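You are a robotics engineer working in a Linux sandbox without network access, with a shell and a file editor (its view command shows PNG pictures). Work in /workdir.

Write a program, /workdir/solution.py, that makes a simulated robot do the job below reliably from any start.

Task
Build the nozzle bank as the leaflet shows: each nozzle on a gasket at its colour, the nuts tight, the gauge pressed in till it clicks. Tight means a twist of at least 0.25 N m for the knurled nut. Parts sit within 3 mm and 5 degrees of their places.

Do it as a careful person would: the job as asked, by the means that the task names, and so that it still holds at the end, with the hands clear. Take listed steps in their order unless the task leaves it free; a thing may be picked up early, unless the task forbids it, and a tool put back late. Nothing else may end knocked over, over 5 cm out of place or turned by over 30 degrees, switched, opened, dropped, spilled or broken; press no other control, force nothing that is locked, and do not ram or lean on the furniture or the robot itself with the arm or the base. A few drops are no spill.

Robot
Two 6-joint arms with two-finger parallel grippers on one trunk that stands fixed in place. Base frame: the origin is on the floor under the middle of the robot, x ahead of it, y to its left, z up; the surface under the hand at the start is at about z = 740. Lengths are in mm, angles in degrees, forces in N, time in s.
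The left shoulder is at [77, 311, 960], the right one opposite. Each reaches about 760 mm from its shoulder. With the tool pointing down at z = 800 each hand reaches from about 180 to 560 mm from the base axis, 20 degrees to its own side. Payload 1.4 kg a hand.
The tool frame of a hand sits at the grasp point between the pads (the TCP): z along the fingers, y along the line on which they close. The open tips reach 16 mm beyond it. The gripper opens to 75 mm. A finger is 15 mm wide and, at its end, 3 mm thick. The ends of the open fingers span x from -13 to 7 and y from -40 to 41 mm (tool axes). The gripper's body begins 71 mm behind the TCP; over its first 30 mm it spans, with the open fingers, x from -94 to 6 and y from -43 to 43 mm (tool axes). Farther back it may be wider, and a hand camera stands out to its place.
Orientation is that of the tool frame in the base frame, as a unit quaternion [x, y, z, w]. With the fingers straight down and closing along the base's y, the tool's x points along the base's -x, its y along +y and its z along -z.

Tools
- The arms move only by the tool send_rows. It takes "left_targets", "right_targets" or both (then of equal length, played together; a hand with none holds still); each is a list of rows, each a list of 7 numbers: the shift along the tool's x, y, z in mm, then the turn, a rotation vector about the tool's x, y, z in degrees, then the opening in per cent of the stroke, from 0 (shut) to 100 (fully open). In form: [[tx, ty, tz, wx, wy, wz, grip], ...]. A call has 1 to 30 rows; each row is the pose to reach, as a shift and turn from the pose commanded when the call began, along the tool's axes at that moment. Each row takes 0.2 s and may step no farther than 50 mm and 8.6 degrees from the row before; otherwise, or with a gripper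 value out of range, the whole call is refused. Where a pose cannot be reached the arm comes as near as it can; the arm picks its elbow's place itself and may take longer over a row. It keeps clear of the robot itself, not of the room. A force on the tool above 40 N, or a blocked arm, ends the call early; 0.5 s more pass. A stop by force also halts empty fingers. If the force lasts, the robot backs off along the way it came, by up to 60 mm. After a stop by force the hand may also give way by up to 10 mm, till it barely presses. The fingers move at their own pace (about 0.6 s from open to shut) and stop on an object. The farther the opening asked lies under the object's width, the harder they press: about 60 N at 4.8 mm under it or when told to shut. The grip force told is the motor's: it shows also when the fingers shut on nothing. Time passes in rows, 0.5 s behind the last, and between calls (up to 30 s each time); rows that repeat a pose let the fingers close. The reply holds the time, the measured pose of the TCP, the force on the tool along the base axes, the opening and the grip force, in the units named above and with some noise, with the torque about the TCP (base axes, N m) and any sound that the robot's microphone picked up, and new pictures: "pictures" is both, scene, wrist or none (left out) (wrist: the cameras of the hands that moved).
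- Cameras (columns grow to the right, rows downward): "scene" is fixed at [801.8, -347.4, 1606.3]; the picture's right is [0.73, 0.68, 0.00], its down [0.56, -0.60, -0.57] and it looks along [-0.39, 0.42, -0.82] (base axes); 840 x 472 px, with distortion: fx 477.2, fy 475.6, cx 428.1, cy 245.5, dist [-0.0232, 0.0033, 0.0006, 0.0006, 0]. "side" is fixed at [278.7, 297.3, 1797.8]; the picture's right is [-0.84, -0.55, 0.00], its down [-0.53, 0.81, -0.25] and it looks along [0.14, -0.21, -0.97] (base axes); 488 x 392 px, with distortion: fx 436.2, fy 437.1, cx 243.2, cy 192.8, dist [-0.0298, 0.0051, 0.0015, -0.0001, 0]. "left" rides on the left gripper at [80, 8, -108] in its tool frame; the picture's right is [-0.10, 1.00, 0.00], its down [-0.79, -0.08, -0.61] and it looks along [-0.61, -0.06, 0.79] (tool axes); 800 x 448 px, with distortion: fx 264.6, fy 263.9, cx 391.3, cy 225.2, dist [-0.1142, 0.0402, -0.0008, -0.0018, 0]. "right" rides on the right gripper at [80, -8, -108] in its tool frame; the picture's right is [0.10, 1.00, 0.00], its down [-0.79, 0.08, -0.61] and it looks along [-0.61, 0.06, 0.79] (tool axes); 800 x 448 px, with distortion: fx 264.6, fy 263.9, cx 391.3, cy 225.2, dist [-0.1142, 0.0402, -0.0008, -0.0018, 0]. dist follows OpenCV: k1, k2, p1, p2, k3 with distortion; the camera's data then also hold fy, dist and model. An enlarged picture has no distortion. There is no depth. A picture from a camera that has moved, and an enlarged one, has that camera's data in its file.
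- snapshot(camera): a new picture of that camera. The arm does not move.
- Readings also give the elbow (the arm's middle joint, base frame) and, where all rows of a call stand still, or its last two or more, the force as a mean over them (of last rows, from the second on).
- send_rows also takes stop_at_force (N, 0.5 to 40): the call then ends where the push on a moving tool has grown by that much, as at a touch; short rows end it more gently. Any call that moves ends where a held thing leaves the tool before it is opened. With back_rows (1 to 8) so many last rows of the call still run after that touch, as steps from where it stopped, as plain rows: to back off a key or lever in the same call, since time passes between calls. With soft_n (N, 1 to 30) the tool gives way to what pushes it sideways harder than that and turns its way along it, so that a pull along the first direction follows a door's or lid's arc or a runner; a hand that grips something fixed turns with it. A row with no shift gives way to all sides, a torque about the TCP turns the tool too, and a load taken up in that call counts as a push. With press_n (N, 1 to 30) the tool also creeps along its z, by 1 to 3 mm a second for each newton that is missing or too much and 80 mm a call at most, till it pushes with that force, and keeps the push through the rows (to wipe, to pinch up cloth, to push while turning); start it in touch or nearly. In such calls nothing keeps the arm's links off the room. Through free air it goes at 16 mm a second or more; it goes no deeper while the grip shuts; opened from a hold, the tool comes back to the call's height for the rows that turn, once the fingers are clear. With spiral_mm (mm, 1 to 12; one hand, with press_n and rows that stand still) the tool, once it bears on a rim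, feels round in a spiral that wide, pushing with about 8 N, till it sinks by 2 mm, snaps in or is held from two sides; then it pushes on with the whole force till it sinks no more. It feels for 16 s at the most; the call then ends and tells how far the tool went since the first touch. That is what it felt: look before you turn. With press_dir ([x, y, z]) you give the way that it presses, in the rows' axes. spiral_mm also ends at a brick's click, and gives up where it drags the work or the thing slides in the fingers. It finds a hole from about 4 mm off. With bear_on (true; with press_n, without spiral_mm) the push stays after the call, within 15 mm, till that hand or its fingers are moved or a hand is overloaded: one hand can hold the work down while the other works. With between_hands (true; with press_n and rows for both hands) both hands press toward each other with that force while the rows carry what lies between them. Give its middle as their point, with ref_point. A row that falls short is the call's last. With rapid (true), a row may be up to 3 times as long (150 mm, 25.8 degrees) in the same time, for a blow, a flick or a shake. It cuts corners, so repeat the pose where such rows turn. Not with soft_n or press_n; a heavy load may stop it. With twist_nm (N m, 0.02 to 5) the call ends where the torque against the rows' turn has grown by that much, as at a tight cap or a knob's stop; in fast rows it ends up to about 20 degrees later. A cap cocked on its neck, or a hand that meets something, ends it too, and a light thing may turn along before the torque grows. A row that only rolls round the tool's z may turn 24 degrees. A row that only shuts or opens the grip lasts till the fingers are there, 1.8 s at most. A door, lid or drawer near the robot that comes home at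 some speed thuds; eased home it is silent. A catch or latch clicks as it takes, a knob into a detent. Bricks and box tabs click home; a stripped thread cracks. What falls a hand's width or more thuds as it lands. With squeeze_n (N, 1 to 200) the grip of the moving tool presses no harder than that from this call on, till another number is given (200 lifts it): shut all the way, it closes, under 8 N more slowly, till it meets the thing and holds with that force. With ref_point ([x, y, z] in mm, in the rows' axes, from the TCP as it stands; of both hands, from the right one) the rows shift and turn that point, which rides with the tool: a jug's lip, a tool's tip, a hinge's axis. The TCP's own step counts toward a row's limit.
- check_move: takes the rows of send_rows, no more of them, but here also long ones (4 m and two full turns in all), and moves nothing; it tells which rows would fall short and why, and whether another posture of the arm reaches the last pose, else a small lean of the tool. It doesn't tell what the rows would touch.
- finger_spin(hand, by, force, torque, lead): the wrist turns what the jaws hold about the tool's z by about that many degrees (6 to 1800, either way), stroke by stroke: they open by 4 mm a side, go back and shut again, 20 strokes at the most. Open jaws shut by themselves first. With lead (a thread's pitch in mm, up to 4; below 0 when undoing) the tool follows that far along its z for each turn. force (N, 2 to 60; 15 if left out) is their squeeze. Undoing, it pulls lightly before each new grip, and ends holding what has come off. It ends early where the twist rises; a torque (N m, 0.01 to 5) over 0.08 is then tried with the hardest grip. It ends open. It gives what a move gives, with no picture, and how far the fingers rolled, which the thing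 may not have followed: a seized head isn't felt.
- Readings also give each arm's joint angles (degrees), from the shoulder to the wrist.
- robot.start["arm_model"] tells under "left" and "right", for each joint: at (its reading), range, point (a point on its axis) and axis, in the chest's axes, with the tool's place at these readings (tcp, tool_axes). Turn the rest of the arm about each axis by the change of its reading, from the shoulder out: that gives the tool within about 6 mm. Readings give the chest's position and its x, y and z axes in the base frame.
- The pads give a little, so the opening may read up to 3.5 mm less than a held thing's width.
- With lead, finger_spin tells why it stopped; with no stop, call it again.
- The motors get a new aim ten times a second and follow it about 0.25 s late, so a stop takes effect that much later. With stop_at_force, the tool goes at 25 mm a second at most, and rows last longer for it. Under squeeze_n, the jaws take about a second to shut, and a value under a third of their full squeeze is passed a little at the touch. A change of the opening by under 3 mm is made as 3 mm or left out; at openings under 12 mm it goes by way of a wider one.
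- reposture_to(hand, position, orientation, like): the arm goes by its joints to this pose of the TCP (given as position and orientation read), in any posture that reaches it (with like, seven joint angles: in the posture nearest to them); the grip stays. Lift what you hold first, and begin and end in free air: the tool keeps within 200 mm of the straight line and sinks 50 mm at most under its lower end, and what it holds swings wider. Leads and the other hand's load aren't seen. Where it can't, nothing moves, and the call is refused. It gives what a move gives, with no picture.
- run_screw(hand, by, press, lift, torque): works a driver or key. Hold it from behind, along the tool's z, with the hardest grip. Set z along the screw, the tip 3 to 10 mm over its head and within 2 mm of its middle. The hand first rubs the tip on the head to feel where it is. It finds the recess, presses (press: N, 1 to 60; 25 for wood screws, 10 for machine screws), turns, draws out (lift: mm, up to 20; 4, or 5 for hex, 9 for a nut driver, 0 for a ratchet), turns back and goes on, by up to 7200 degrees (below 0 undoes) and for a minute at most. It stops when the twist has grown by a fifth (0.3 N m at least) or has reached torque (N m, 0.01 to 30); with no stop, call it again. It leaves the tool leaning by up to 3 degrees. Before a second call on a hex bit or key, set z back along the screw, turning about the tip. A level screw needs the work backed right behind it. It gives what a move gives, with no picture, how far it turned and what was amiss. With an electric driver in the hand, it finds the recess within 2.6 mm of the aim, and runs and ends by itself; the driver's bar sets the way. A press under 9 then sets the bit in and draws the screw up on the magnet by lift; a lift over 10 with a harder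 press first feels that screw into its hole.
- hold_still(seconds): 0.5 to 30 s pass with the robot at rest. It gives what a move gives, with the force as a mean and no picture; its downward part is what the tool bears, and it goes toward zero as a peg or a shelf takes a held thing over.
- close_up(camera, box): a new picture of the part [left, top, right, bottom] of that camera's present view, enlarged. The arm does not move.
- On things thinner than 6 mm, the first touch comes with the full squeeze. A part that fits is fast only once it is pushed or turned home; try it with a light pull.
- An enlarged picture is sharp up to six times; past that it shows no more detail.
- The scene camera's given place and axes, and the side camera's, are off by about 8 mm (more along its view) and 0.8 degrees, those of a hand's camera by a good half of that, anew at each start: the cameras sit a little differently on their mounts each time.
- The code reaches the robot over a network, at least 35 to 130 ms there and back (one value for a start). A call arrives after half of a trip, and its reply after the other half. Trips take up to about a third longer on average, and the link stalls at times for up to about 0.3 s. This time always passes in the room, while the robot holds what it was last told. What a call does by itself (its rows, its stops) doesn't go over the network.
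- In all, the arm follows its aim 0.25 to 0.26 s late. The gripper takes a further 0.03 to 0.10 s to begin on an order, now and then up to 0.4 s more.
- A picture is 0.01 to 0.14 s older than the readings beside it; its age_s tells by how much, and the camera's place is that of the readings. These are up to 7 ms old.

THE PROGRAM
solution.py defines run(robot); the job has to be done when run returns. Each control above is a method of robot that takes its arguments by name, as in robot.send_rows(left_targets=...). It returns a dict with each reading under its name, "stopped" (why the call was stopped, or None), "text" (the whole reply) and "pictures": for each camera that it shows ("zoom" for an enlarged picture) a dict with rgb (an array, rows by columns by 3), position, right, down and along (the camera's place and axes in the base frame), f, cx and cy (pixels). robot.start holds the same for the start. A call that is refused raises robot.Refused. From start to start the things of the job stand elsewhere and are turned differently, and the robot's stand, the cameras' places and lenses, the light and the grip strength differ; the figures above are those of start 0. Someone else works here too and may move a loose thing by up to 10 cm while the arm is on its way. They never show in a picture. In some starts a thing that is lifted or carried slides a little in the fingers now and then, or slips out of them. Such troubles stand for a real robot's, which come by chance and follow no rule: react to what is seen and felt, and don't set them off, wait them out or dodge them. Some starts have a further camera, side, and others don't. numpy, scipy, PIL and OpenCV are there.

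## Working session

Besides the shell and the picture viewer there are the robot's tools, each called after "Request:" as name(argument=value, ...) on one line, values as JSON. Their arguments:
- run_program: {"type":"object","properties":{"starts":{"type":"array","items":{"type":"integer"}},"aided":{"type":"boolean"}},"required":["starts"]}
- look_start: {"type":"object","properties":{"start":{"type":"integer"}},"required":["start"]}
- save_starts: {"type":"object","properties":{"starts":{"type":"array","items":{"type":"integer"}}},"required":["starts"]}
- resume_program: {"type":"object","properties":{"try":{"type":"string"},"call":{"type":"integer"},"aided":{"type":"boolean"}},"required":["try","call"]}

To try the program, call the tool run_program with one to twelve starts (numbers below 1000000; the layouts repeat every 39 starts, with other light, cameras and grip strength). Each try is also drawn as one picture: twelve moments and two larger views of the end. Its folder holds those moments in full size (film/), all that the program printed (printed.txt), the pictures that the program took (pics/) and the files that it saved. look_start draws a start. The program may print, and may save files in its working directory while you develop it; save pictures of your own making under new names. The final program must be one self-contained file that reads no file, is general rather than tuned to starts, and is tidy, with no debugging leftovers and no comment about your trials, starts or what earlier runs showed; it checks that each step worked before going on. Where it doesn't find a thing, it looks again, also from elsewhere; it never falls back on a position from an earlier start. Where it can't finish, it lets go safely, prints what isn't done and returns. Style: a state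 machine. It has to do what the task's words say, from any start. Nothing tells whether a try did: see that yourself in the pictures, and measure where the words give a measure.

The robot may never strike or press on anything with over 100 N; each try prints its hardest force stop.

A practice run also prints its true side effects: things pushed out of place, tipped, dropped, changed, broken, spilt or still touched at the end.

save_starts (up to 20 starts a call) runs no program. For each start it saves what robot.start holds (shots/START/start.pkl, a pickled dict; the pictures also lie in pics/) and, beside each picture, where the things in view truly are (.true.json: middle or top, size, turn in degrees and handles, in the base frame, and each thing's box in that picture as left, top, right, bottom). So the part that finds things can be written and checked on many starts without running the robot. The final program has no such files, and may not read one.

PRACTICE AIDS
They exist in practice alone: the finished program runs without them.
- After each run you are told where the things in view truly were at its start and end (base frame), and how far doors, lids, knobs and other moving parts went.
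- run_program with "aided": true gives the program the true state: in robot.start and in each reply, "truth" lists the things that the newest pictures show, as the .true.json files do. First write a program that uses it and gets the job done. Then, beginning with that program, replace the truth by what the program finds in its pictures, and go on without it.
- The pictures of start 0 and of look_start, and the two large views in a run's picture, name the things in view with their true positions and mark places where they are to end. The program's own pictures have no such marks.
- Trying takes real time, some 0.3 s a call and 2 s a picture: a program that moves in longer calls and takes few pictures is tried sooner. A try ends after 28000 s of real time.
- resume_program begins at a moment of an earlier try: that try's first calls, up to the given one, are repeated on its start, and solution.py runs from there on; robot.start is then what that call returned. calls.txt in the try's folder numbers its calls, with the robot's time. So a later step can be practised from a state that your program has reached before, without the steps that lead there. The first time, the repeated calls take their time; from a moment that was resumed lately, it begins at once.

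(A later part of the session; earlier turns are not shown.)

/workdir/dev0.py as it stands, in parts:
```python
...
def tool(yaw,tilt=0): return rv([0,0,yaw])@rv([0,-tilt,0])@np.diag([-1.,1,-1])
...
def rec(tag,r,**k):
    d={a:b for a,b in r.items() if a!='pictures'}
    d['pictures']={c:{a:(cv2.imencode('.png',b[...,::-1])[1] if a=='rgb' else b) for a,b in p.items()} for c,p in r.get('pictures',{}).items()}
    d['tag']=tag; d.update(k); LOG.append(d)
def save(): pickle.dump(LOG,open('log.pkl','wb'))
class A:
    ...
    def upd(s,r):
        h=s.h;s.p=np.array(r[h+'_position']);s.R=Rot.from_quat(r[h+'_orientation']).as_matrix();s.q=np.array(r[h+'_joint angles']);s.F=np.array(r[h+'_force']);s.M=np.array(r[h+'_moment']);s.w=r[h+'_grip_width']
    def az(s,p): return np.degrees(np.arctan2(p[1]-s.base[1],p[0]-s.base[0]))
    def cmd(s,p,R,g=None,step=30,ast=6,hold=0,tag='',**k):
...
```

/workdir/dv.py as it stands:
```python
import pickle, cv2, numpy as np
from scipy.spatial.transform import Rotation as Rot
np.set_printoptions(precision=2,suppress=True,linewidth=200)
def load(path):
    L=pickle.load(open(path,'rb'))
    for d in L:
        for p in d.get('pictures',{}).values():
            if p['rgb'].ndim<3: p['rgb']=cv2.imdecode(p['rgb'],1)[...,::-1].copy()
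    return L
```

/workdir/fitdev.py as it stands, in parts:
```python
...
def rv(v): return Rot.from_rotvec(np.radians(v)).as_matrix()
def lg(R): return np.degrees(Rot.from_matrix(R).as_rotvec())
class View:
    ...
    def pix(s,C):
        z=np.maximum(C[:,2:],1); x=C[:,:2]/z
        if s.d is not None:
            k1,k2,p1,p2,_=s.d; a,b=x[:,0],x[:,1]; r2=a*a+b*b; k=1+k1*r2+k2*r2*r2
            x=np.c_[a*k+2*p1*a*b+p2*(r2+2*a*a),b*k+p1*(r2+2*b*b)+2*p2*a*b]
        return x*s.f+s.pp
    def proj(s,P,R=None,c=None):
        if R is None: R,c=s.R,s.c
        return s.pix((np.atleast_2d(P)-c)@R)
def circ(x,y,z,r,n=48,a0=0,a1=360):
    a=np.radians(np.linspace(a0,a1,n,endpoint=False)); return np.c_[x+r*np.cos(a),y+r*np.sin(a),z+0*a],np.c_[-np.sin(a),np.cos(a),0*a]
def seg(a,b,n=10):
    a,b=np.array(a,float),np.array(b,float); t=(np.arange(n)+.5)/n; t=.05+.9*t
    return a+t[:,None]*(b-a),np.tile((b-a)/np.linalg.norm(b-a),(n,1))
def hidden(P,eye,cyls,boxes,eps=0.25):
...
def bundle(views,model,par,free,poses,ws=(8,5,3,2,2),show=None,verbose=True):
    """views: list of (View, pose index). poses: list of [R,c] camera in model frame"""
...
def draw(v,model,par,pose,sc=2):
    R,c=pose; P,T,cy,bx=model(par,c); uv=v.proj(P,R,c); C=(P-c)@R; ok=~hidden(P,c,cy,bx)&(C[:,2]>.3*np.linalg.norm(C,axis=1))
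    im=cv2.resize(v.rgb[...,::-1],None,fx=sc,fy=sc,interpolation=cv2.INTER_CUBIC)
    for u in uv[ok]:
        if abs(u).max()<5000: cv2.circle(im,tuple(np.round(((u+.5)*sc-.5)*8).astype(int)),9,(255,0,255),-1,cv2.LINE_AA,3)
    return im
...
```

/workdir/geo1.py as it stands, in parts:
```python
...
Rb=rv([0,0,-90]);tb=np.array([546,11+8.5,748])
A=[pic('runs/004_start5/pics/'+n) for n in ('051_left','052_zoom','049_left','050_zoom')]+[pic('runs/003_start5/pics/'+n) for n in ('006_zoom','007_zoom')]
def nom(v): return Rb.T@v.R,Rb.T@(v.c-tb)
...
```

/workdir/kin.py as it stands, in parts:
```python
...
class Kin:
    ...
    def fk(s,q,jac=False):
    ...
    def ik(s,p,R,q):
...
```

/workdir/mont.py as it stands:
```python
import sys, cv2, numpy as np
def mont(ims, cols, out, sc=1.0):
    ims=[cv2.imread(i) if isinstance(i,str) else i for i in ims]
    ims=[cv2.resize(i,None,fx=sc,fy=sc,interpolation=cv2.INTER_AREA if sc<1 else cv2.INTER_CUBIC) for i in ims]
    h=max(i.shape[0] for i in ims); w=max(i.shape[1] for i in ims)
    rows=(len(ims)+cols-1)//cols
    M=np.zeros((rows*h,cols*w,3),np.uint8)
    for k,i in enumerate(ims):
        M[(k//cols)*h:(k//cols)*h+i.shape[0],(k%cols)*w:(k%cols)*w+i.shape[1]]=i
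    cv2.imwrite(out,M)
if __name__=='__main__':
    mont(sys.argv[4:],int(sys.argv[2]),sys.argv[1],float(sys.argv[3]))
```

View /workdir/v/a.png

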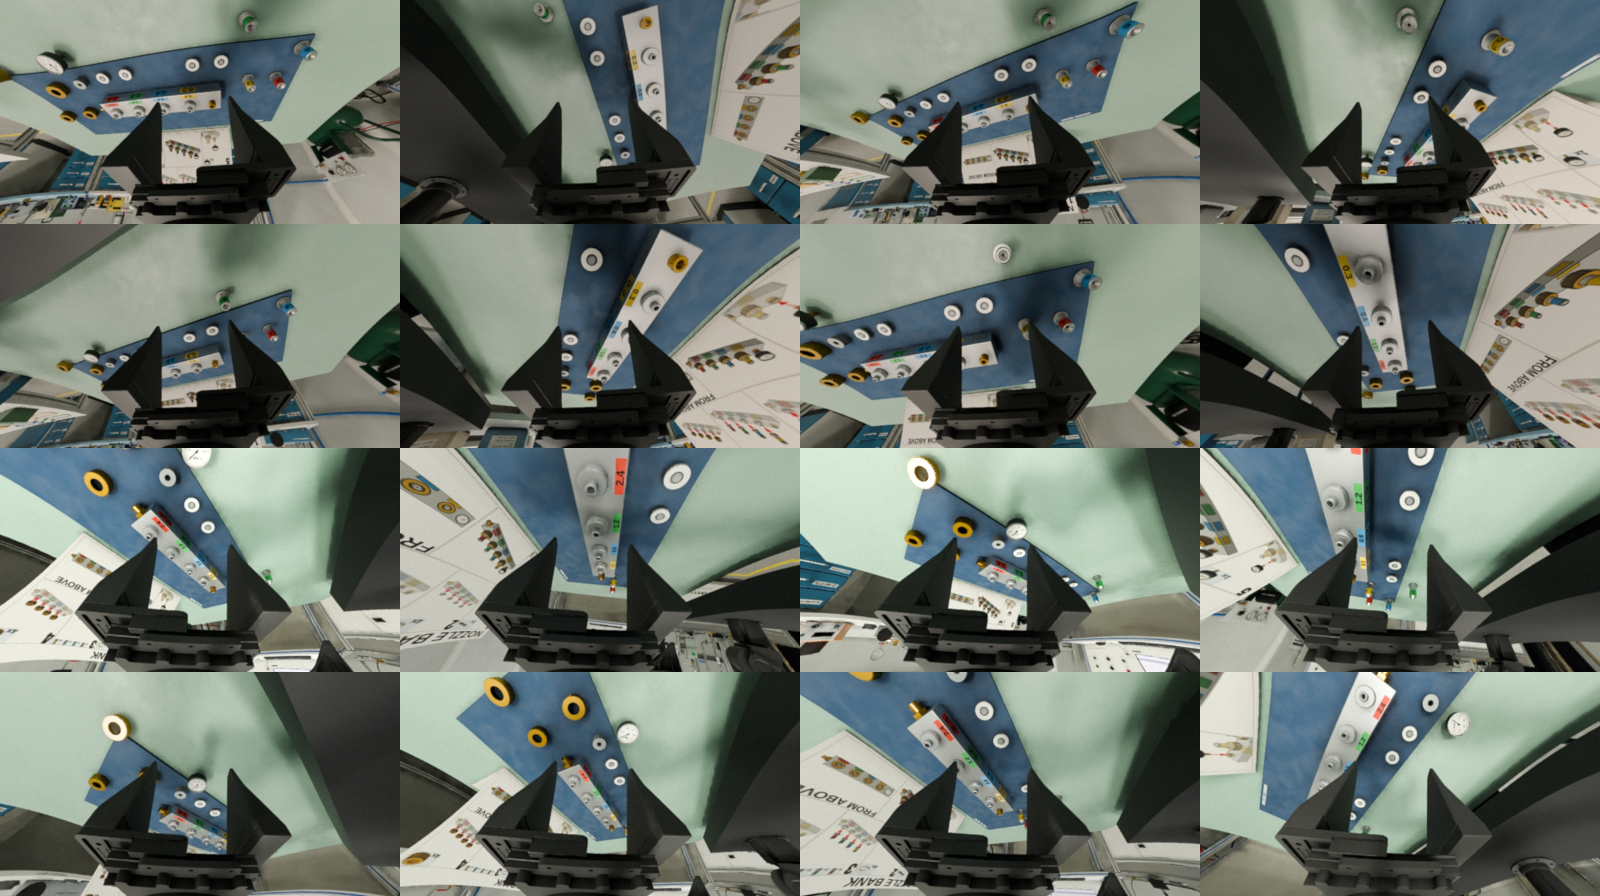

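```bash
mkdir -p /workdir/src; cd /workdir; cat > src/a_base.py <<'E'
"""Builds the nozzle bank: gaskets, nozzles, nuts and gauge on the manifold block.

Lengths are in mm, angles in degrees, forces in N and torques in N m.
"""
from functools import cached_property

import cv2
import numpy as np
from scipy.optimize import least_squares
from scipy.spatial.transform import Rotation

X, Y, Z = np.eye(3)
TABLE_Z, BOARD_Z = 740.0, 748.0


def turn(vector):
    """Rotation matrix (or a stack of them) of a rotation vector in degrees."""
    return Rotation.from_rotvec(np.radians(vector)).as_matrix()


def turn_vector(matrix):
    return np.degrees(Rotation.from_matrix(matrix).as_rotvec())


def norm(v):
    return np.linalg.norm(v, axis=-1)


def unit(v):
    v = np.asarray(v, float)
    return v / (norm(v)[..., None] + 1e-12)


def angle(a, b):
    return float(np.degrees(np.arccos(np.clip(unit(a) @ unit(b), -1, 1))))


def wrap(degrees):
    return (degrees + 180) % 360 - 180


def azimuth(v):
    return float(np.degrees(np.arctan2(v[1], v[0])))


def heading(degrees):
    return turn(Z * degrees)[:, 0]


def swing(a, b):
    """The shortest rotation that takes direction a to direction b."""
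    axis = np.cross(a, b)
    return turn(unit(axis if norm(axis) > 1e-9 else np.cross(a, X + 0.3 * Y)) * angle(a, b))


class Pose:
    """A rigid placement: axes R and origin p."""

    def __init__(self, p=(0, 0, 0), R=None):
        self.p = np.array(p, float)
        self.R = np.eye(3) if R is None else np.array(R, float)

    def __matmul__(self, other):
        return Pose(self(other.p), self.R @ other.R)

    def __call__(self, points):
        return np.asarray(points, float) @ self.R.T + self.p

    def inverse(self):
        return Pose(-self.R.T @ self.p, self.R.T)

    def shifted(self, shift):
        return Pose(self.p + shift, self.R)

    def moved(self, step):
        """Shifted by step[:3] and turned about its own origin by step[3:], in base axes."""
        return Pose(self.p + step[:3], turn(step[3:]) @ self.R)

    def minus(self, other):
        """The step that takes the other pose to this one."""
        return np.r_[self.p - other.p, turn_vector(self.R @ other.R.T)]

    def toward(self, other, share):
        return self.moved(share * other.minus(self))

    @property
    def axis(self):
        return self.R[:, 2]

    @property
    def yaw(self):
        return azimuth(self.R[:, 0])

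    @property
    def tilt(self):
        return angle(self.axis, Z)


def level(x, y, z, yaw=0.0):
    return Pose([x, y, z], turn(Z * yaw))


def tool_axes(yaw, tilt=0.0):
    """Fingers down with the hand camera facing along yaw; tilt leans the fingertips that way."""
    return turn(Z * yaw) @ turn(-Y * tilt) @ np.diag([-1.0, 1.0, -1.0])

E
cat > t_board.py <<'E'
from fitdev import *
from mont import mont
import sys
# dev: camera pose from board, gaskets, block, nuts with truth
def scene_model(T):
    E=[];cy=[];bx=[]
    b=[t for t in T if 'board' in t['name']][0]; Rb=rv([0,0,b['yaw']+90]); o=np.array([*b['centre'][:2],0])
    for t in T:
        x,y,z=t['centre']
        if 'gasket' in t['name']: E+=[circ(x,y,761,14.5,24)]
        if 'nut' in t['name'] and t['tilt']<1: E+=[circ(x,y,t['foot_top_z'][1],10.5,16)]
        if 'block' in t['name']:
            R=rv([0,0,t['yaw']]); p=np.array([x,y,748])-R@[9,0,0]
            for i in range(4):
                X=-82.1+70*i; q=[[X-20,-29.6,36],[X+20,-29.6,36],[X+20,-18.7,36],[X-20,-18.7,36]]
                for e in [seg(q[k],q[k-1],8 if k%2 else 4) for k in range(4)]+[circ(X,4.4,60,3.9,12)]: E.append((e[0]@R.T+p,e[1]@R.T))
                c=R@[X,4.4,0]+p; cy+=[(c[0],c[1],16,748,798),(c[0],c[1],6.5,748,808)]
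            bx.append((p-[32,162,0],p+[32,162,36]))
    def model(par,eye):
        EE=list(E); e=Rb.T@(eye-o)
        for ax,h,l in ((0,150,360),(1,360,150)):
            for s in (-1,1):
                z=740.4 if s*e[ax]>h else 747.6; a=np.zeros(3);a[ax]=s*(h-.3);a[2]=z;d=np.zeros(3);d[1-ax]=l
                P,Tn=seg(a-d,a+d,int(l/3)); EE.append((P@Rb.T+o,Tn@Rb.T))
        return np.vstack([e[0] for e in EE]),np.vstack([e[1] for e in EE]),cy,bx
    return model
def coarse(v,model):
    P,T,cy,bx=model({},v.c); ok=~hidden(P,v.c,cy,bx); P,T=P[ok],T[ok]
    uv=v.proj(P); t=v.proj(P+.01*T)-uv; k=(np.round(np.arctan2(t[:,0],-t[:,1])/np.pi*8)%8).astype(int)
    C=(P-v.c)@v.R; ok=(C[:,2]>.45*np.linalg.norm(C,axis=1))&(uv[:,0]>0)&(uv[:,0]<800)&(uv[:,1]>0)&(uv[:,1]<448); P,k=P[ok],k[ok]
    gx,gy=cv2.Sobel(v.lab,-1,1,0)/8,cv2.Sobel(v.lab,-1,0,1)/8
    G=np.array([np.linalg.norm(gx*np.cos(a)+gy*np.sin(a),axis=2) for a in np.arange(8)*np.pi/8]); G=np.minimum(G/4,1)*(G>=.9*G.max(0))
    rng=np.random.default_rng(0); best=np.zeros((1,6)); sig=np.r_[2.5,2.5,2.5,6,6,6]
    for bl,f in ((7,1),(4,.45),(2.5,.25),(1.5,.12),(1,.06)):
        M=np.array([cv2.GaussianBlur(cv2.dilate(g.astype(np.float32),np.ones((int(bl)|1,)*2)),(0,0),bl/2) for g in G])
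        c=best[rng.integers(len(best),size=1500)]+rng.normal(size=(1500,6))*sig*f
        C=np.einsum('knj,kji->kni',P[None]-(v.c+c[:,None,3:]),rv(c[:,:3])@v.R); uv=v.pix(C.reshape(-1,3)).reshape(len(c),-1,2).round().astype(int)
        sc=M[k[None],np.clip(uv[...,1],0,447),np.clip(uv[...,0],0,799)].mean(1); best=c[np.argsort(-sc)[:12]]
    return [rv(best[0,:3])@v.R,v.c+best[0,3:]],sc.max()
if __name__=='__main__':
  L=load(sys.argv[1]+'/log.pkl'); m=scene_model(L[0]['truth']); out=[];ims=[]
  for d in L:
    if d['tag']!='cal': continue
    v=View(d['pictures'][d['hand']]); pose,sc=coarse(v,m)
    _,(pose,)=bundle([(v,0)],m,{},[],[pose],ws=(4,3,2,2),verbose=False)
    q=np.array(d[d['hand']+'_joint angles'])
    print(d['hand'][0],'%.2f'%sc,'q',q[[0,1,3,4,5,6]].round(0),'drot',lg(pose[0]@v.R.T).round(1),'dc',(pose[1]-v.c).round(1))
    out.append(({k:x for k,x in d.items() if k!='pictures'},v.R,v.c,pose)); ims.append(draw(v,m,{},pose,1))
  pickle.dump((out,{k:x for k,x in L[0].items() if k!='pictures'}),open(sys.argv[1]+'/cal.pkl','wb')); mont(ims[::8],2,'v/a.png')
E
time python3 t_board.py runs/005_start21
```

```text
l 0.83 q [ 23.   9. 104.  55.  93.  19.] drot [-0.6 -1.6  1.5] dc [-5.6  0.1 -2. ]
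l 0.58 q [20. 18. 97. 75. 91. -2.] drot [-0.1 -2.1  1.4] dc [-5.5 -1.5 -2.6]
l 0.73 q [ 29.  12. 106.  50.  90.   2.] drot [-0.6 -1.4  1.5] dc [-5.2  0.6 -2.6]
l 0.69 q [ 38.  27.  84.  73.  99. -65.] drot [-1.  -1.5  1.6] dc [-3.3  1.8 -0.4]
l 0.74 q [ 38.  12. 105.  49.  91.   1.] drot [-0.6 -1.4  1.6] dc [-5.6 -0.1 -3.2]
l 0.74 q [ 45.  38.  81.  62.  92. -54.] drot [-0.8 -1.6  1.7] dc [-4.3  0.4 -3. ]
l 0.75 q [ 25.   8. 108.  53.  91.   6.] drot [-0.6 -1.6  1.2] dc [-6.2 -0.3 -2.6]
l 0.70 q [ 14.  22. 108.  52.  88.  51.] drot [ 0.4 -1.6  1.3] dc [-5.5 -3.  -1.2]
l 0.80 q [40. 49. 60. 68. 89. -9.] drot [-0.4 -1.5  1.7] dc [-4.4 -0.9 -4.5]
l 0.62 q [ 23.  11. 119.  45.  85. -45.] drot [-0.5 -1.6  1.4] dc [-5.1  1.2 -1.1]
l 0.85 q [36. 31. 93. 33. 87. -6.] drot [-0.7 -1.2  1.3] dc [-3.4  0.1 -3.1]
l 0.80 q [ 36.  -1. 120.  44. 101.  34.] drot [-0.8 -1.6  1.3] dc [-6.  -0.5 -3.5]
l 0.59 q [ 19.  -6. 128.  51.  91.   1.] drot [-0.5 -2.   1.3] dc [-6.6  0.8 -4.6]
l 0.78 q [25. 35. 76. 80. 84. 32.] drot [ 0.1 -1.8  1.5] dc [-3.7 -0.9 -3.1]
l 0.59 q [ 30.   9. 113.  57.  90.  11.] drot [-0.4 -1.7  1.7] dc [-6.5 -0.1 -3.4]
l 0.66 q [ 30.  35.  85.  55.  87. -38.] drot [-0.5 -1.4  1.6] dc [-3.9  1.2 -0.7]
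l 0.75 q [ 27.  -3. 125.  39.  93.   9.] drot [-0.8 -1.6  1.1] dc [-6.2 -0.3 -3.3]
l 0.78 q [ 31.  18. 100.  49.  86. -17.] drot [-0.5 -1.4  1.7] dc [-5.   0.8 -1.2]
l 0.76 q [ 9. 31. 91. 62. 90.  0.] drot [-0.3 -1.9  1.3] dc [-4.3 -0.2 -2.3]
l 0.86 q [ 6. 35. 77. 69. 89. 30.] drot [-0.1 -1.6  1.2] dc [-2.8 -0.3 -1.1]
l 0.80 q [ 9. 32. 78. 73. 90. -9.] drot [-0.3 -1.7  1.7] dc [-3.3  0.4 -2.5]
l 0.70 q [ 27.  61.  39.  76.  84. -67.] drot [-0.5 -0.8  1.7] dc [-0.4  2.9  0.2]
l 0.74 q [ 25.   6. 115.  40.  86. -10.] drot [-0.8 -1.4  1.2] dc [-5.6 -0.  -2.5]
l 0.54 q [ 18.  22.  94.  69. 103. -65.] drot [-0.9 -1.9  1.3] dc [-3.4  1.2  0.4]
r 0.64 q [ 35.  28.  81.  64.  89. -10.] drot [ 1.6 -3.6  4.8] dc [ 3.3  5.7 -8.8]
r 0.71 q [ 36. -16. 134.  43. 100.  27.] drot [ 0.1 -3.5  4.7] dc [ 2.   0.9 -4.4]
r 0.65 q [ 26. -20. 136.  41.  84. -14.] drot [ 0.1 -5.   4.8] dc [ 4.1  6.5 -3.2]
r 0.72 q [ 29.  46.  66.  52.  74. -46.] drot [ 1.3 -4.6  4.6] dc [ 4.8  8.6 -0.6]
r 0.61 q [19. 44. 72. 73. 91. -9.] drot [ 2.3 -3.4  5. ] dc [  2.8   1.6 -12.9]
r 0.55 q [  6.  38.  78.  56.  76. -56.] drot [ 0.2 -4.7  4.9] dc [ 5.5  7.4 -0.9]
r 0.60 q [ 21.  -1. 126.  43.  88.  -6.] drot [ 0.5 -4.3  4.8] dc [ 4.3  2.2 -6.4]
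r 0.66 q [  5.  20. 108.  36.  81. -28.] drot [-0.8 -4.4  4.9] dc [7.2 2.3 0.1]
r 0.71 q [ 20. -10. 123.  49.  90.   3.] drot [ 0.  -4.4  4.8] dc [ 3.5  0.8 -5.3]
r 0.79 q [ 42.  45.  67.  60.  83. -46.] drot [ 2.1 -3.3  4.8] dc [ 0.9 10.9 -4.7]
r 0.42 q [ 45.  27. 101.  50.  90.  13.] drot [ 2.  -2.8  4.8] dc [  2.2   5.1 -10.5]
r 0.71 q [37. 15. 98. 62. 92. 26.] drot [ 1.5 -3.2  5.2] dc [ 0.5  1.9 -8.3]
r 0.49 q [ 25.  -1. 128.  49.  90.  -8.] drot [ 1.3 -3.9  5.1] dc [ 2.9  3.9 -9.2]
r 0.67 q [ 51.  13. 105.  47.  95.  19.] drot [ 1.1 -3.3  4.8] dc [ 2.1  6.6 -6.8]
r 0.81 q [ 37.   8. 110.  40.  85. -11.] drot [ 0.7 -4.6  4.9] dc [ 3.4  8.5 -3.1]
r 0.65 q [ 23.  20.  92.  64.  87. -31.] drot [ 1.5 -3.9  4.9] dc [ 2.4  7.7 -7.6]
r 0.56 q [ 37.  17. 104.  59.  90.   5.] drot [ 2.1 -3.   4.9] dc [  1.9   3.6 -10. ]
r 0.63 q [ 25.  35.  83.  62.  90. -13.] drot [ 1.6 -3.4  5.1] dc [ 3.2  5.  -9.5]
r 0.65 q [ 39.  34.  79.  58.  88. -13.] drot [ 1.5 -3.5  5. ] dc [ 4.3  6.1 -7.3]
r 0.73 q [ 46.  42.  71.  63.  87. -39.] drot [ 2.5 -2.6  4.9] dc [ 0.2 11.3 -8.2]
r 0.64 q [ 26.   2. 120.  46.  86. -18.] drot [ 0.8 -4.3  5.1] dc [ 3.8  6.5 -5.9]
r 0.76 q [ 43.  42.  60.  79.  97. -71.] drot [ 2.3 -1.2  4.7] dc [-3.6 11.8 -5.7]
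r 0.73 q [ 27.  12. 112.  39.  94.  14.] drot [ 0.1 -3.7  5. ] dc [ 3.1  1.  -4.4]
r 0.62 q [34. 29. 83. 74. 84. 45.] drot [ 2.4 -3.6  4.7] dc [ -1.3  -2.8 -10.8]
real	0m39.797s
user	0m33.758s
sys	0m2.707s
```

View /workdir/v/a.png

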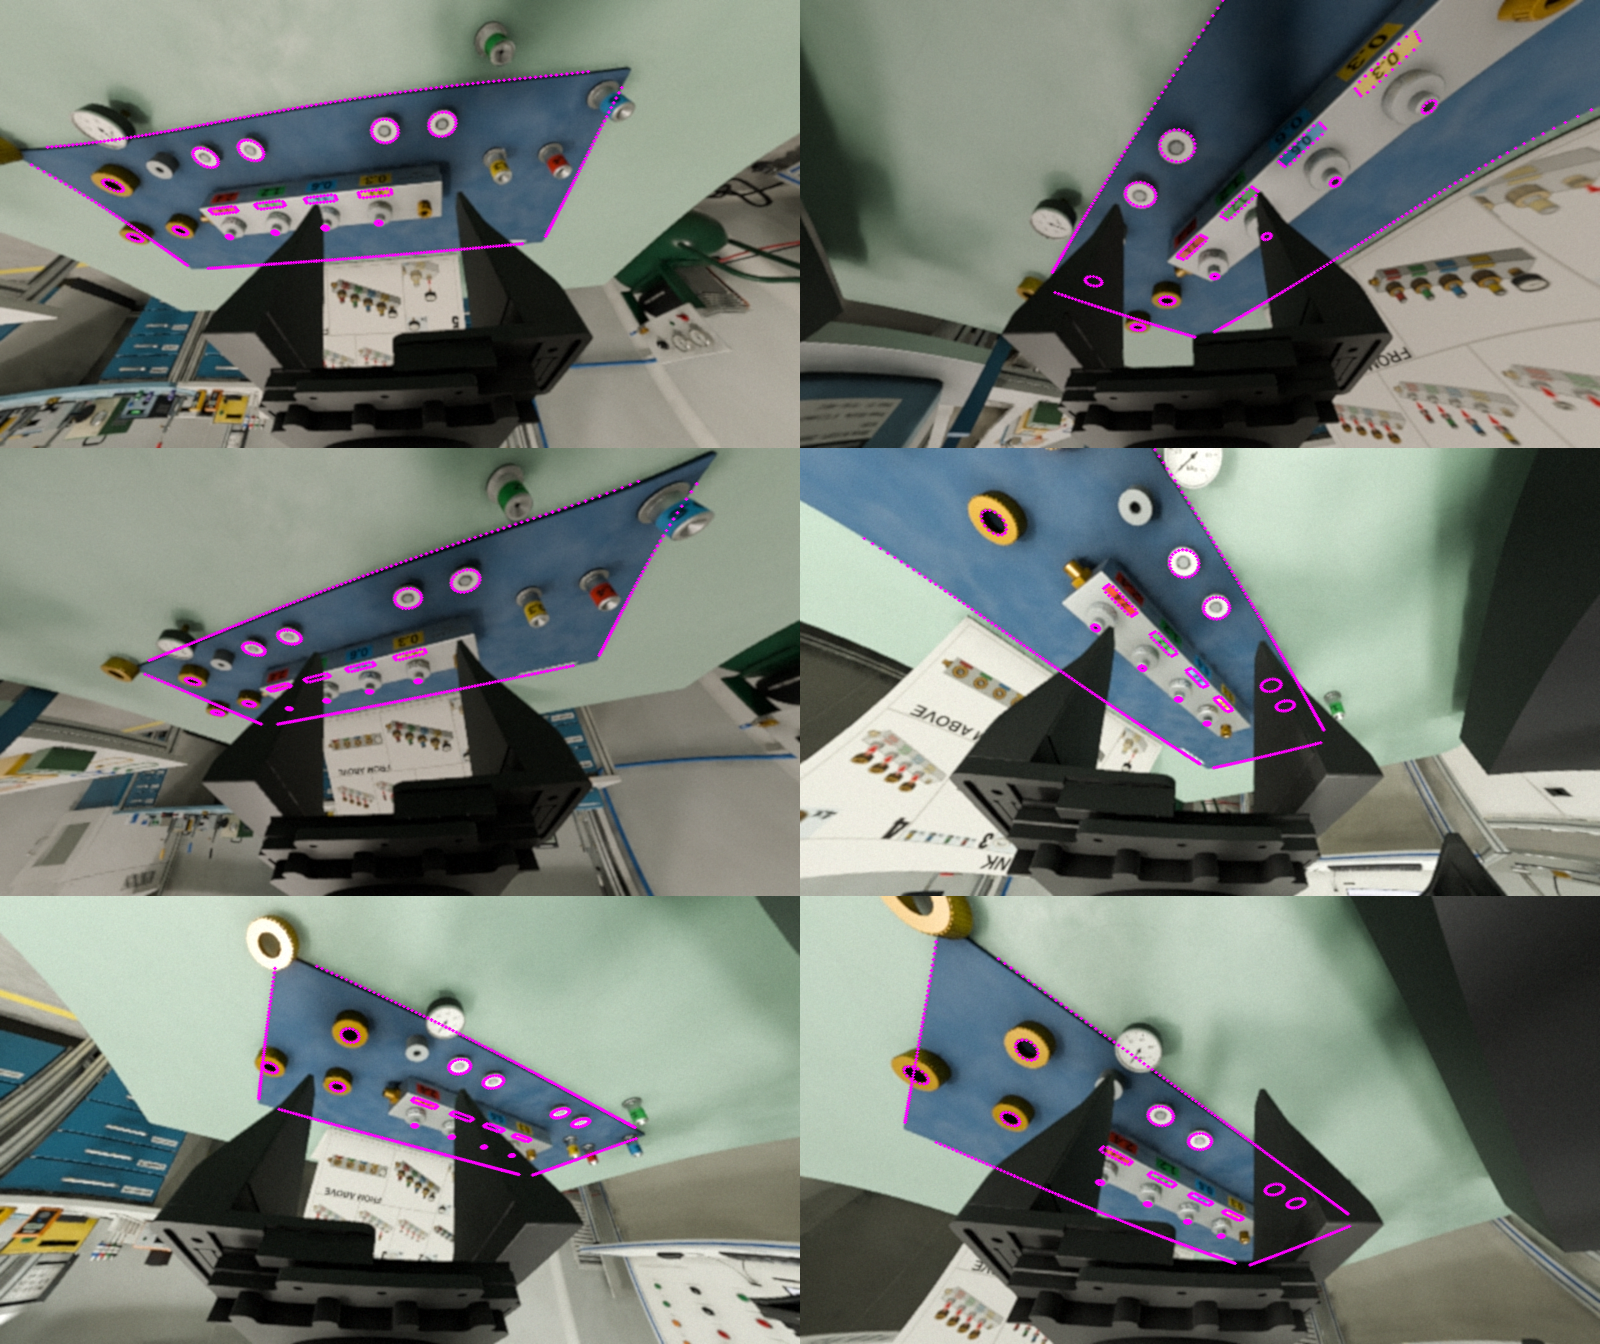

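```bash
cd /workdir; cat > t_kin.py <<'E'
from fitdev import *
from kin import Kin
import sys
out,st=pickle.load(open(sys.argv[1]+'/cal.pkl','rb'))
for h in ('left','right'):
    K=Kin(st['arm_model'][h],np.array(st['chest position'])); D=[o for o in out if o[0]['hand']==h]
    Q=[];Ms=[];prev=None
    for d,R,c,pose in D:
        q=np.array(d[h+'_joint angles'])[[0,1,3,4,5,6]]; p=np.array(d[h+'_position']); Rt=Rot.from_quat(d[h+'_orientation']).as_matrix()
        Ms.append((Rt.T@R,Rt.T@(c-p))); Q.append(q)
        pp,RR=K.fk(q)
    Rm=Rot.from_matrix([m[0] for m in Ms]).mean().as_matrix(); tm=np.mean([m[1] for m in Ms],0); print(tm,np.std([m[1] for m in Ms],0),Rm.T.round(4).tolist(), 'fk err',pp-p)
    Q2=[K.ik(c-R@Rm.T@tm,R@Rm.T,q)[0] for q,(d,R,c,pose) in zip(Q,D)]; print('dq',np.std(np.array(Q)-Q2,0),np.mean(np.array(Q)-Q2,0)); Q=Q2
    S=[np.sign(K.ik(d['cp'],d['cR'],q)[0]-q) for q,(d,R,c,pose) in zip(Q,D)]
    S2=np.sign(np.diff(np.r_[[Q[0]],Q],axis=0))
    def grav(q):
        p,R,J,P=K.fk(q,True); ms=[(1.3,(P[1]+P[2])/2,2),(1.0,(P[2]+P[3])/2,3),(.45,P[4],4),(.35,P[5],5),(.7,p+R@[-44,0,-100],6)]
        t=np.zeros(6)
        for m,x,n in ms:
            for j in range(n): t[j]+=np.cross(x-P[j],[0,0,-9.8*m])@J[3:,j]/1000
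        return t
    G=[grav(q) for q in Q]
    for name,use in (('offs+mount',[1,1,0,0,0]),('+sag',[1,1,1,0,0]),('+dir',[1,1,1,1,0]),('+base',[1,1,1,1,1])):
        def res(x):
            r=[]
            for q,g,s,(d,R,c,pose) in zip(Q,G,S2,D):
                p,Rt=K.fk(q+x[:6]+use[2]*x[12:18]*g+use[3]*x[18:24]*s); Rb=rv(use[4]*x[24:27]); p=Rb@(p-K.pt[0])+K.pt[0]+use[4]*x[27:30];Rt=Rb@Rt
                r.append(np.r_[lg(pose[0]@(Rt@rv(x[6:9])@Rm).T)*4,pose[1]-p-Rt@(tm+x[9:12])])
            return np.r_[np.ravel(r),x*.1]
        r=least_squares(res,np.zeros(30),loss='soft_l1'); e=r.fun[:-30].reshape(-1,6); x=r.x
        print(h,name,'rms rot',(e[:,:3].std(0)/4).round(2),'pos',e[:,3:].std(0)); print('    off',x[:6],'mount',x[6:12],'sag',x[12:18],'dir',x[18:24],'base',x[24:])
E
python3 t_kin.py runs/005_start21
```

```text
[  79.56    7.23 -106.65] [0.43 0.34 0.15] [[-0.0985, 0.9951, -0.0015], [-0.7869, -0.0788, -0.6121], [-0.6092, -0.0591, 0.7908]] fk err [0.42 0.1  0.13]
dq [0.05 0.13 0.17 0.1  0.04 0.06] [-0.03 -0.02  0.01  0.01 -0.02 -0.03]
left offs+mount rms rot [0.31 0.15 0.2 ] pos [0.75 1.25 1.22]
    off [ 0.28 -0.84  2.06 -2.52  0.32  0.78] mount [-0.13 -0.37 -0.91  2.36  0.19 -4.  ] sag [0. 0. 0. 0. 0. 0.] dir [0. 0. 0. 0. 0. 0.] base [0. 0. 0. 0. 0. 0.]
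left +sag rms rot [0.26 0.13 0.2 ] pos [0.73 1.2  0.92]
    off [ 0.28 -1.94  1.56 -2.15  0.32  0.76] mount [-0.15 -0.3  -0.94  2.07  0.2  -1.32] sag [-0.    0.1   0.05  0.43  1.79 -0.02] dir [0. 0. 0. 0. 0. 0.] base [0. 0. 0. 0. 0. 0.]
left +dir rms rot [0.27 0.12 0.11] pos [0.62 1.24 0.88]
    off [ 0.31 -2.06  1.59 -1.96  0.33  0.77] mount [-0.15 -0.31 -0.94  2.24  0.21 -0.76] sag [-0.    0.11  0.01  0.33  2.09 -0.01] dir [-0.08  0.03  0.1  -0.02  0.   -0.13] base [0. 0. 0. 0. 0. 0.]
left +base rms rot [0.08 0.11 0.06] pos [0.75 0.77 0.59]
    off [ 0.04  0.38  0.51 -1.58 -0.21  0.46] mount [-0.13 -0.37 -1.08  1.98  0.4  -0.44] sag [0.   0.07 0.04 0.2  1.23 0.01] dir [-0.12  0.06  0.15 -0.02 -0.06 -0.08] base [-0.17 -1.56 -0.04 -2.35  0.47 -0.82]
[  80.25   -7.22 -107.17] [0.41 0.25 0.26] [[0.0967, 0.9953, -0.0], [-0.7861, 0.0763, -0.6134], [-0.6105, 0.0593, 0.7898]] fk err [ 0.28 -0.17 -0.18]
dq [0.06 0.08 0.1  0.06 0.05 0.05] [-0.03  0.02 -0.06  0.06 -0.01 -0.02]
right offs+mount rms rot [0.23 0.2  0.18] pos [1.51 1.83 2.1 ]
    off [ 0.67 -0.97  3.12 -5.24  0.1  -1.09] mount [ 0.04 -0.66 -3.3  -4.74  1.21 -4.48] sag [0. 0. 0. 0. 0. 0.] dir [0. 0. 0. 0. 0. 0.] base [0. 0. 0. 0. 0. 0.]
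right +sag rms rot [0.23 0.13 0.19] pos [1.24 1.81 1.33]
    off [ 0.67 -2.51  6.39 -4.41 -0.14 -1.16] mount [ 0.3  -0.73 -3.25 -4.19  1.13  1.24] sag [ 0.    0.13 -0.79  1.43  2.84  0.13] dir [0. 0. 0. 0. 0. 0.] base [0. 0. 0. 0. 0. 0.]
right +dir rms rot [0.23 0.12 0.16] pos [1.28 1.88 1.27]
    off [ 0.73 -2.37  6.97 -4.64 -0.12 -1.23] mount [ 0.31 -0.76 -3.13 -4.31  1.05  0.3 ] sag [ 0.    0.12 -0.86  1.47  2.13  0.14] dir [-0.08 -0.06 -0.1   0.02 -0.09  0.01] base [0. 0. 0. 0. 0. 0.]
right +base rms rot [0.08 0.09 0.08] pos [0.53 0.49 0.76]
    off [-0.09 -0.99  1.41 -2.44 -0.8  -2.8 ] mount [ 0.02 -0.61 -2.27 -5.91  0.07  3.67] sag [ 0.    0.08 -0.32  0.76  1.3  -0.02] dir [-0.16 -0.02 -0.01 -0.04 -0.07 -0.02] base [-0.44 -0.76 -0.09 -9.92  1.23 -5.23]
```

```bash
cd /workdir; cat > t_fr.py <<'E'
from fitdev import *
from kin import Kin
import sys
import matplotlib
E
cat > t_fr.py <<'E'
from fitdev import *
from kin import Kin
import sys
ims=[]
def plot(xs,ys,title,xr,yr):
    im=np.full((260,280,3),255,np.uint8); f=lambda x,y:(int(140+130*np.clip(x/xr,-1,1)),int(130-120*np.clip(y/yr,-1,1)))
    for g in np.arange(-yr,yr+.01,yr/3): cv2.line(im,f(-xr,g),f(xr,g),(220,220,220))
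    cv2.line(im,f(0,-yr),f(0,yr),(200,200,200))
    for x,y in zip(xs,ys): cv2.circle(im,f(x,y),2,(200,0,0),-1)
    cv2.putText(im,title,(3,14),0,.45,(0,0,0)); return im
for run,h in (('runs/004_start5','left'),('runs/005_start21','left'),('runs/005_start21','right')):
    L=pickle.load(open(run+'/log.pkl','rb')); st=L[0]; K=Kin(st['arm_model'][h],np.array(st['chest position'])); prev=K.q0; R=[]
    for d in L:
        if d.get('hand')!=h: continue
        q=np.array(d[h+'_joint angles'])[[0,1,3,4,5,6]]; qc=K.ik(d['cp'],d['cR'],q)[0]; J=K.fk(q,True)[2]
        tau=J.T@np.r_[np.array(d.get(h+'_mean force',d[h+'_force']))/1000,d[h+'_moment']]
        R.append(np.r_[q-prev,qc-q,tau,d['tag']=='push']); prev=q
        if d['tag']=='push': print(qc-q,tau)
    R=np.array(R);R=R[R[:,-1]==0]
    for j in range(6): ims.append(plot(R[:,j],R[:,6+j],f'{h} j{j+1} err(1.5) vs move(20)',20,1.5))
    if h=='right':
      for j in range(6): ims.append(plot(R[:,6+j],R[:,12+j],f'tau vs err(1.5) {3 if j<3 else .3}',1.5,3 if j<3 else .3))
from mont import mont
mont(ims,6,'v/a.png')
E
python3 t_fr.py
```

```text
[ 0.34  0.92 -0.13 -0.76 -0.16  0.65] [-0.23 -0.22  0.39  0.48  0.12 -0.05]
[ 0.23  0.84 -0.51 -0.63  0.25  0.59] [-0.31  0.61  1.82  1.35  0.08 -0.02]
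[ 0.7   0.95 -0.56 -0.81 -0.43  0.91] [-0.99  0.51  2.26  1.65  0.32 -0.1 ]
[ 1.35  1.14 -0.74 -1.21 -2.51  1.21] [-1.74  0.11  1.44  1.16  0.6  -0.14]
[ 1.98  1.1  -0.67 -2.03 -4.6   1.6 ] [-2.94  0.39  2.42  1.85  1.05 -0.17]
[ 2.69  1.15 -0.75 -2.67 -6.59  2.05] [-3.84  0.52  2.89  2.25  1.41 -0.3 ]
[ 3.38  1.27 -1.09 -3.22 -8.49  2.49] [-4.76  0.21  2.64  2.19  1.77 -0.36]
[  3.94   1.17  -0.98  -4.19 -10.49   2.79] [-5.8   0.23  2.94  2.5   2.15 -0.4 ]
[  4.57   1.07  -1.04  -5.17 -12.59   3.17] [-6.69  0.33  3.11  2.64  2.5  -0.52]
[  5.27   1.05  -1.36  -5.85 -14.31   3.52] [-7.56  0.47  3.52  2.96  2.79 -0.53]
```

View /workdir/v/a.png

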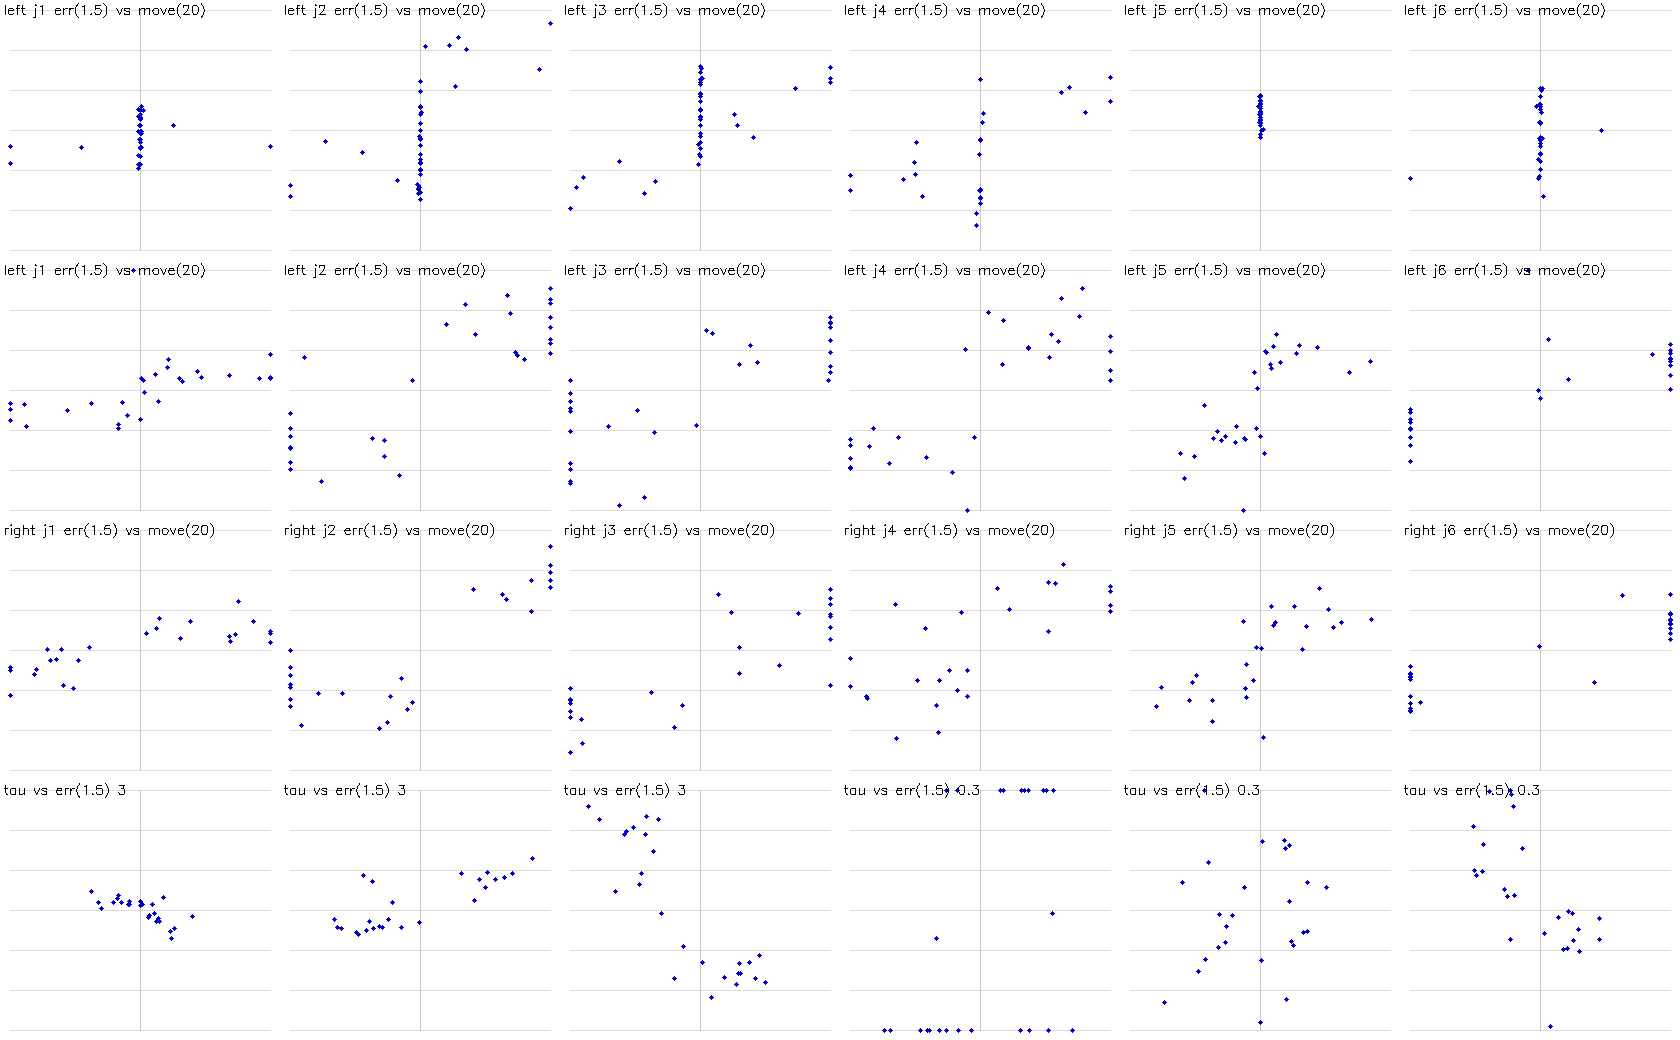

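```bash
cd /workdir; cat dev0.py kin.py | sed '/^if __name__/,$d' > solution.py; cat >> solution.py <<'E'
BAND=np.array([.3,.9,.7,.7,.55,.55])
def settle(a,K,p,R,n=6,tag='s'):
    qt=K.ik(p,R,a.q[[0,1,3,4,5,6]])[0]; up=BAND.copy();dn=-BAND.copy(); out=[]
    for it in range(n):
        q=K.ik(a.p,a.R,qt)[0]; e=qt-q
        act=abs(e)>np.array([.04,.05,.05,.1,.1,.2])
        qc=np.where(act,qt+np.where(e>0,up,dn),q+(up+dn)/2)
        pc,Rc=K.fk(qc); a.cmd(pc,Rc,tag=tag,hold=1); q2=K.ik(a.p,a.R,qt)[0]
        lag=qc-q2; moved=(q2-q)*np.sign(e)>.03
        for j in range(6):
            if act[j]:
                B=up if e[j]>0 else dn
                B[j]=lag[j] if moved[j] else B[j]+np.sign(e[j])*.12+e[j]*.5
        print('   #',it,'err',np.round(a.p-p,2).tolist(),'qe',np.round(qt-q2,2).tolist(),'lag',np.round(lag,2).tolist())
def zoom(robot,cam,u,v,half,tag):
    r=robot.close_up(camera=cam,box=[int(u-half*1.78),int(v-half),int(u+half*1.78),int(v+half)]);rec(tag,r)
def run(robot):
    try:
        rec('start',robot.start)
        L,R=A(robot,'left'),A(robot,'right')
        KL,KR=[Kin(robot.start['arm_model'][h],np.array(robot.start['chest position'])) for h in ('left','right')]
        print(robot.check_move(left_targets=[[0,0,10,0,0,0,100]])['text'])
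        print(robot.check_move(left_targets=[[-500,0,10,0,0,0,100]])['text'])
        for a,sg in ((L,1),(R,-1)):
            a.cmd([250,sg*330,880],tool(0,-25))
            for g in (100,70,40,10):
                a.cmd(a.cp,a.cR,g=g,hold=4,pictures='wrist',tag='fing'); zoom(robot,a.h,391,250,100,'fingz')
            a.cmd([250,sg*330,900],tool(0),g=100)
        R.cmd([300,-40,880],tool(0),g=40);L.cmd([300,120,900],tool(-90,35))
        L.cmd([310,75,905],tool(-90,45),pictures='both',tag='other');zoom(robot,'left',391,225,100,'otherz')
        L.cmd([330,110,940],tool(-90,45),pictures='wrist',tag='other')
        R.cmd([300,-40,880],tool(80),g=40);L.cmd([310,90,905],tool(-90,45),pictures='wrist',tag='other');zoom(robot,'left',391,225,100,'otherz')
        L.cmd([300,330,920],tool(0));R.cmd([300,-330,920],tool(0))
        p=np.array([300,60,830.]);Rt=tool(L.az(p))
        L.cmd(p+[0,0,40],Rt)
        for d in ([0,0,0],[2,0,0],[0,-1.5,0],[0,0,-3],[-1,1,0],[0,0,-10],[0,0,10]):
            p=p+d;print('# target',d);settle(L,KL,p,Rt,n=5)
        q=Rot.from_matrix(tool(0)).as_quat()
        r=robot.reposture_to(hand='left',position=[300,300,900],orientation=[float(x) for x in q]);print(r['text']);L.upd(r);L.cp=np.array([300,300,900.]);L.cR=tool(0)
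        L.cmd(L.cp,L.cR,hold=3);L.cmd(L.cp+[0,0,30],L.cR,hold=3);L.cmd(L.cp+[0,0,-30],L.cR,hold=3)
    finally: save()
E
```

```text
(no output)
```

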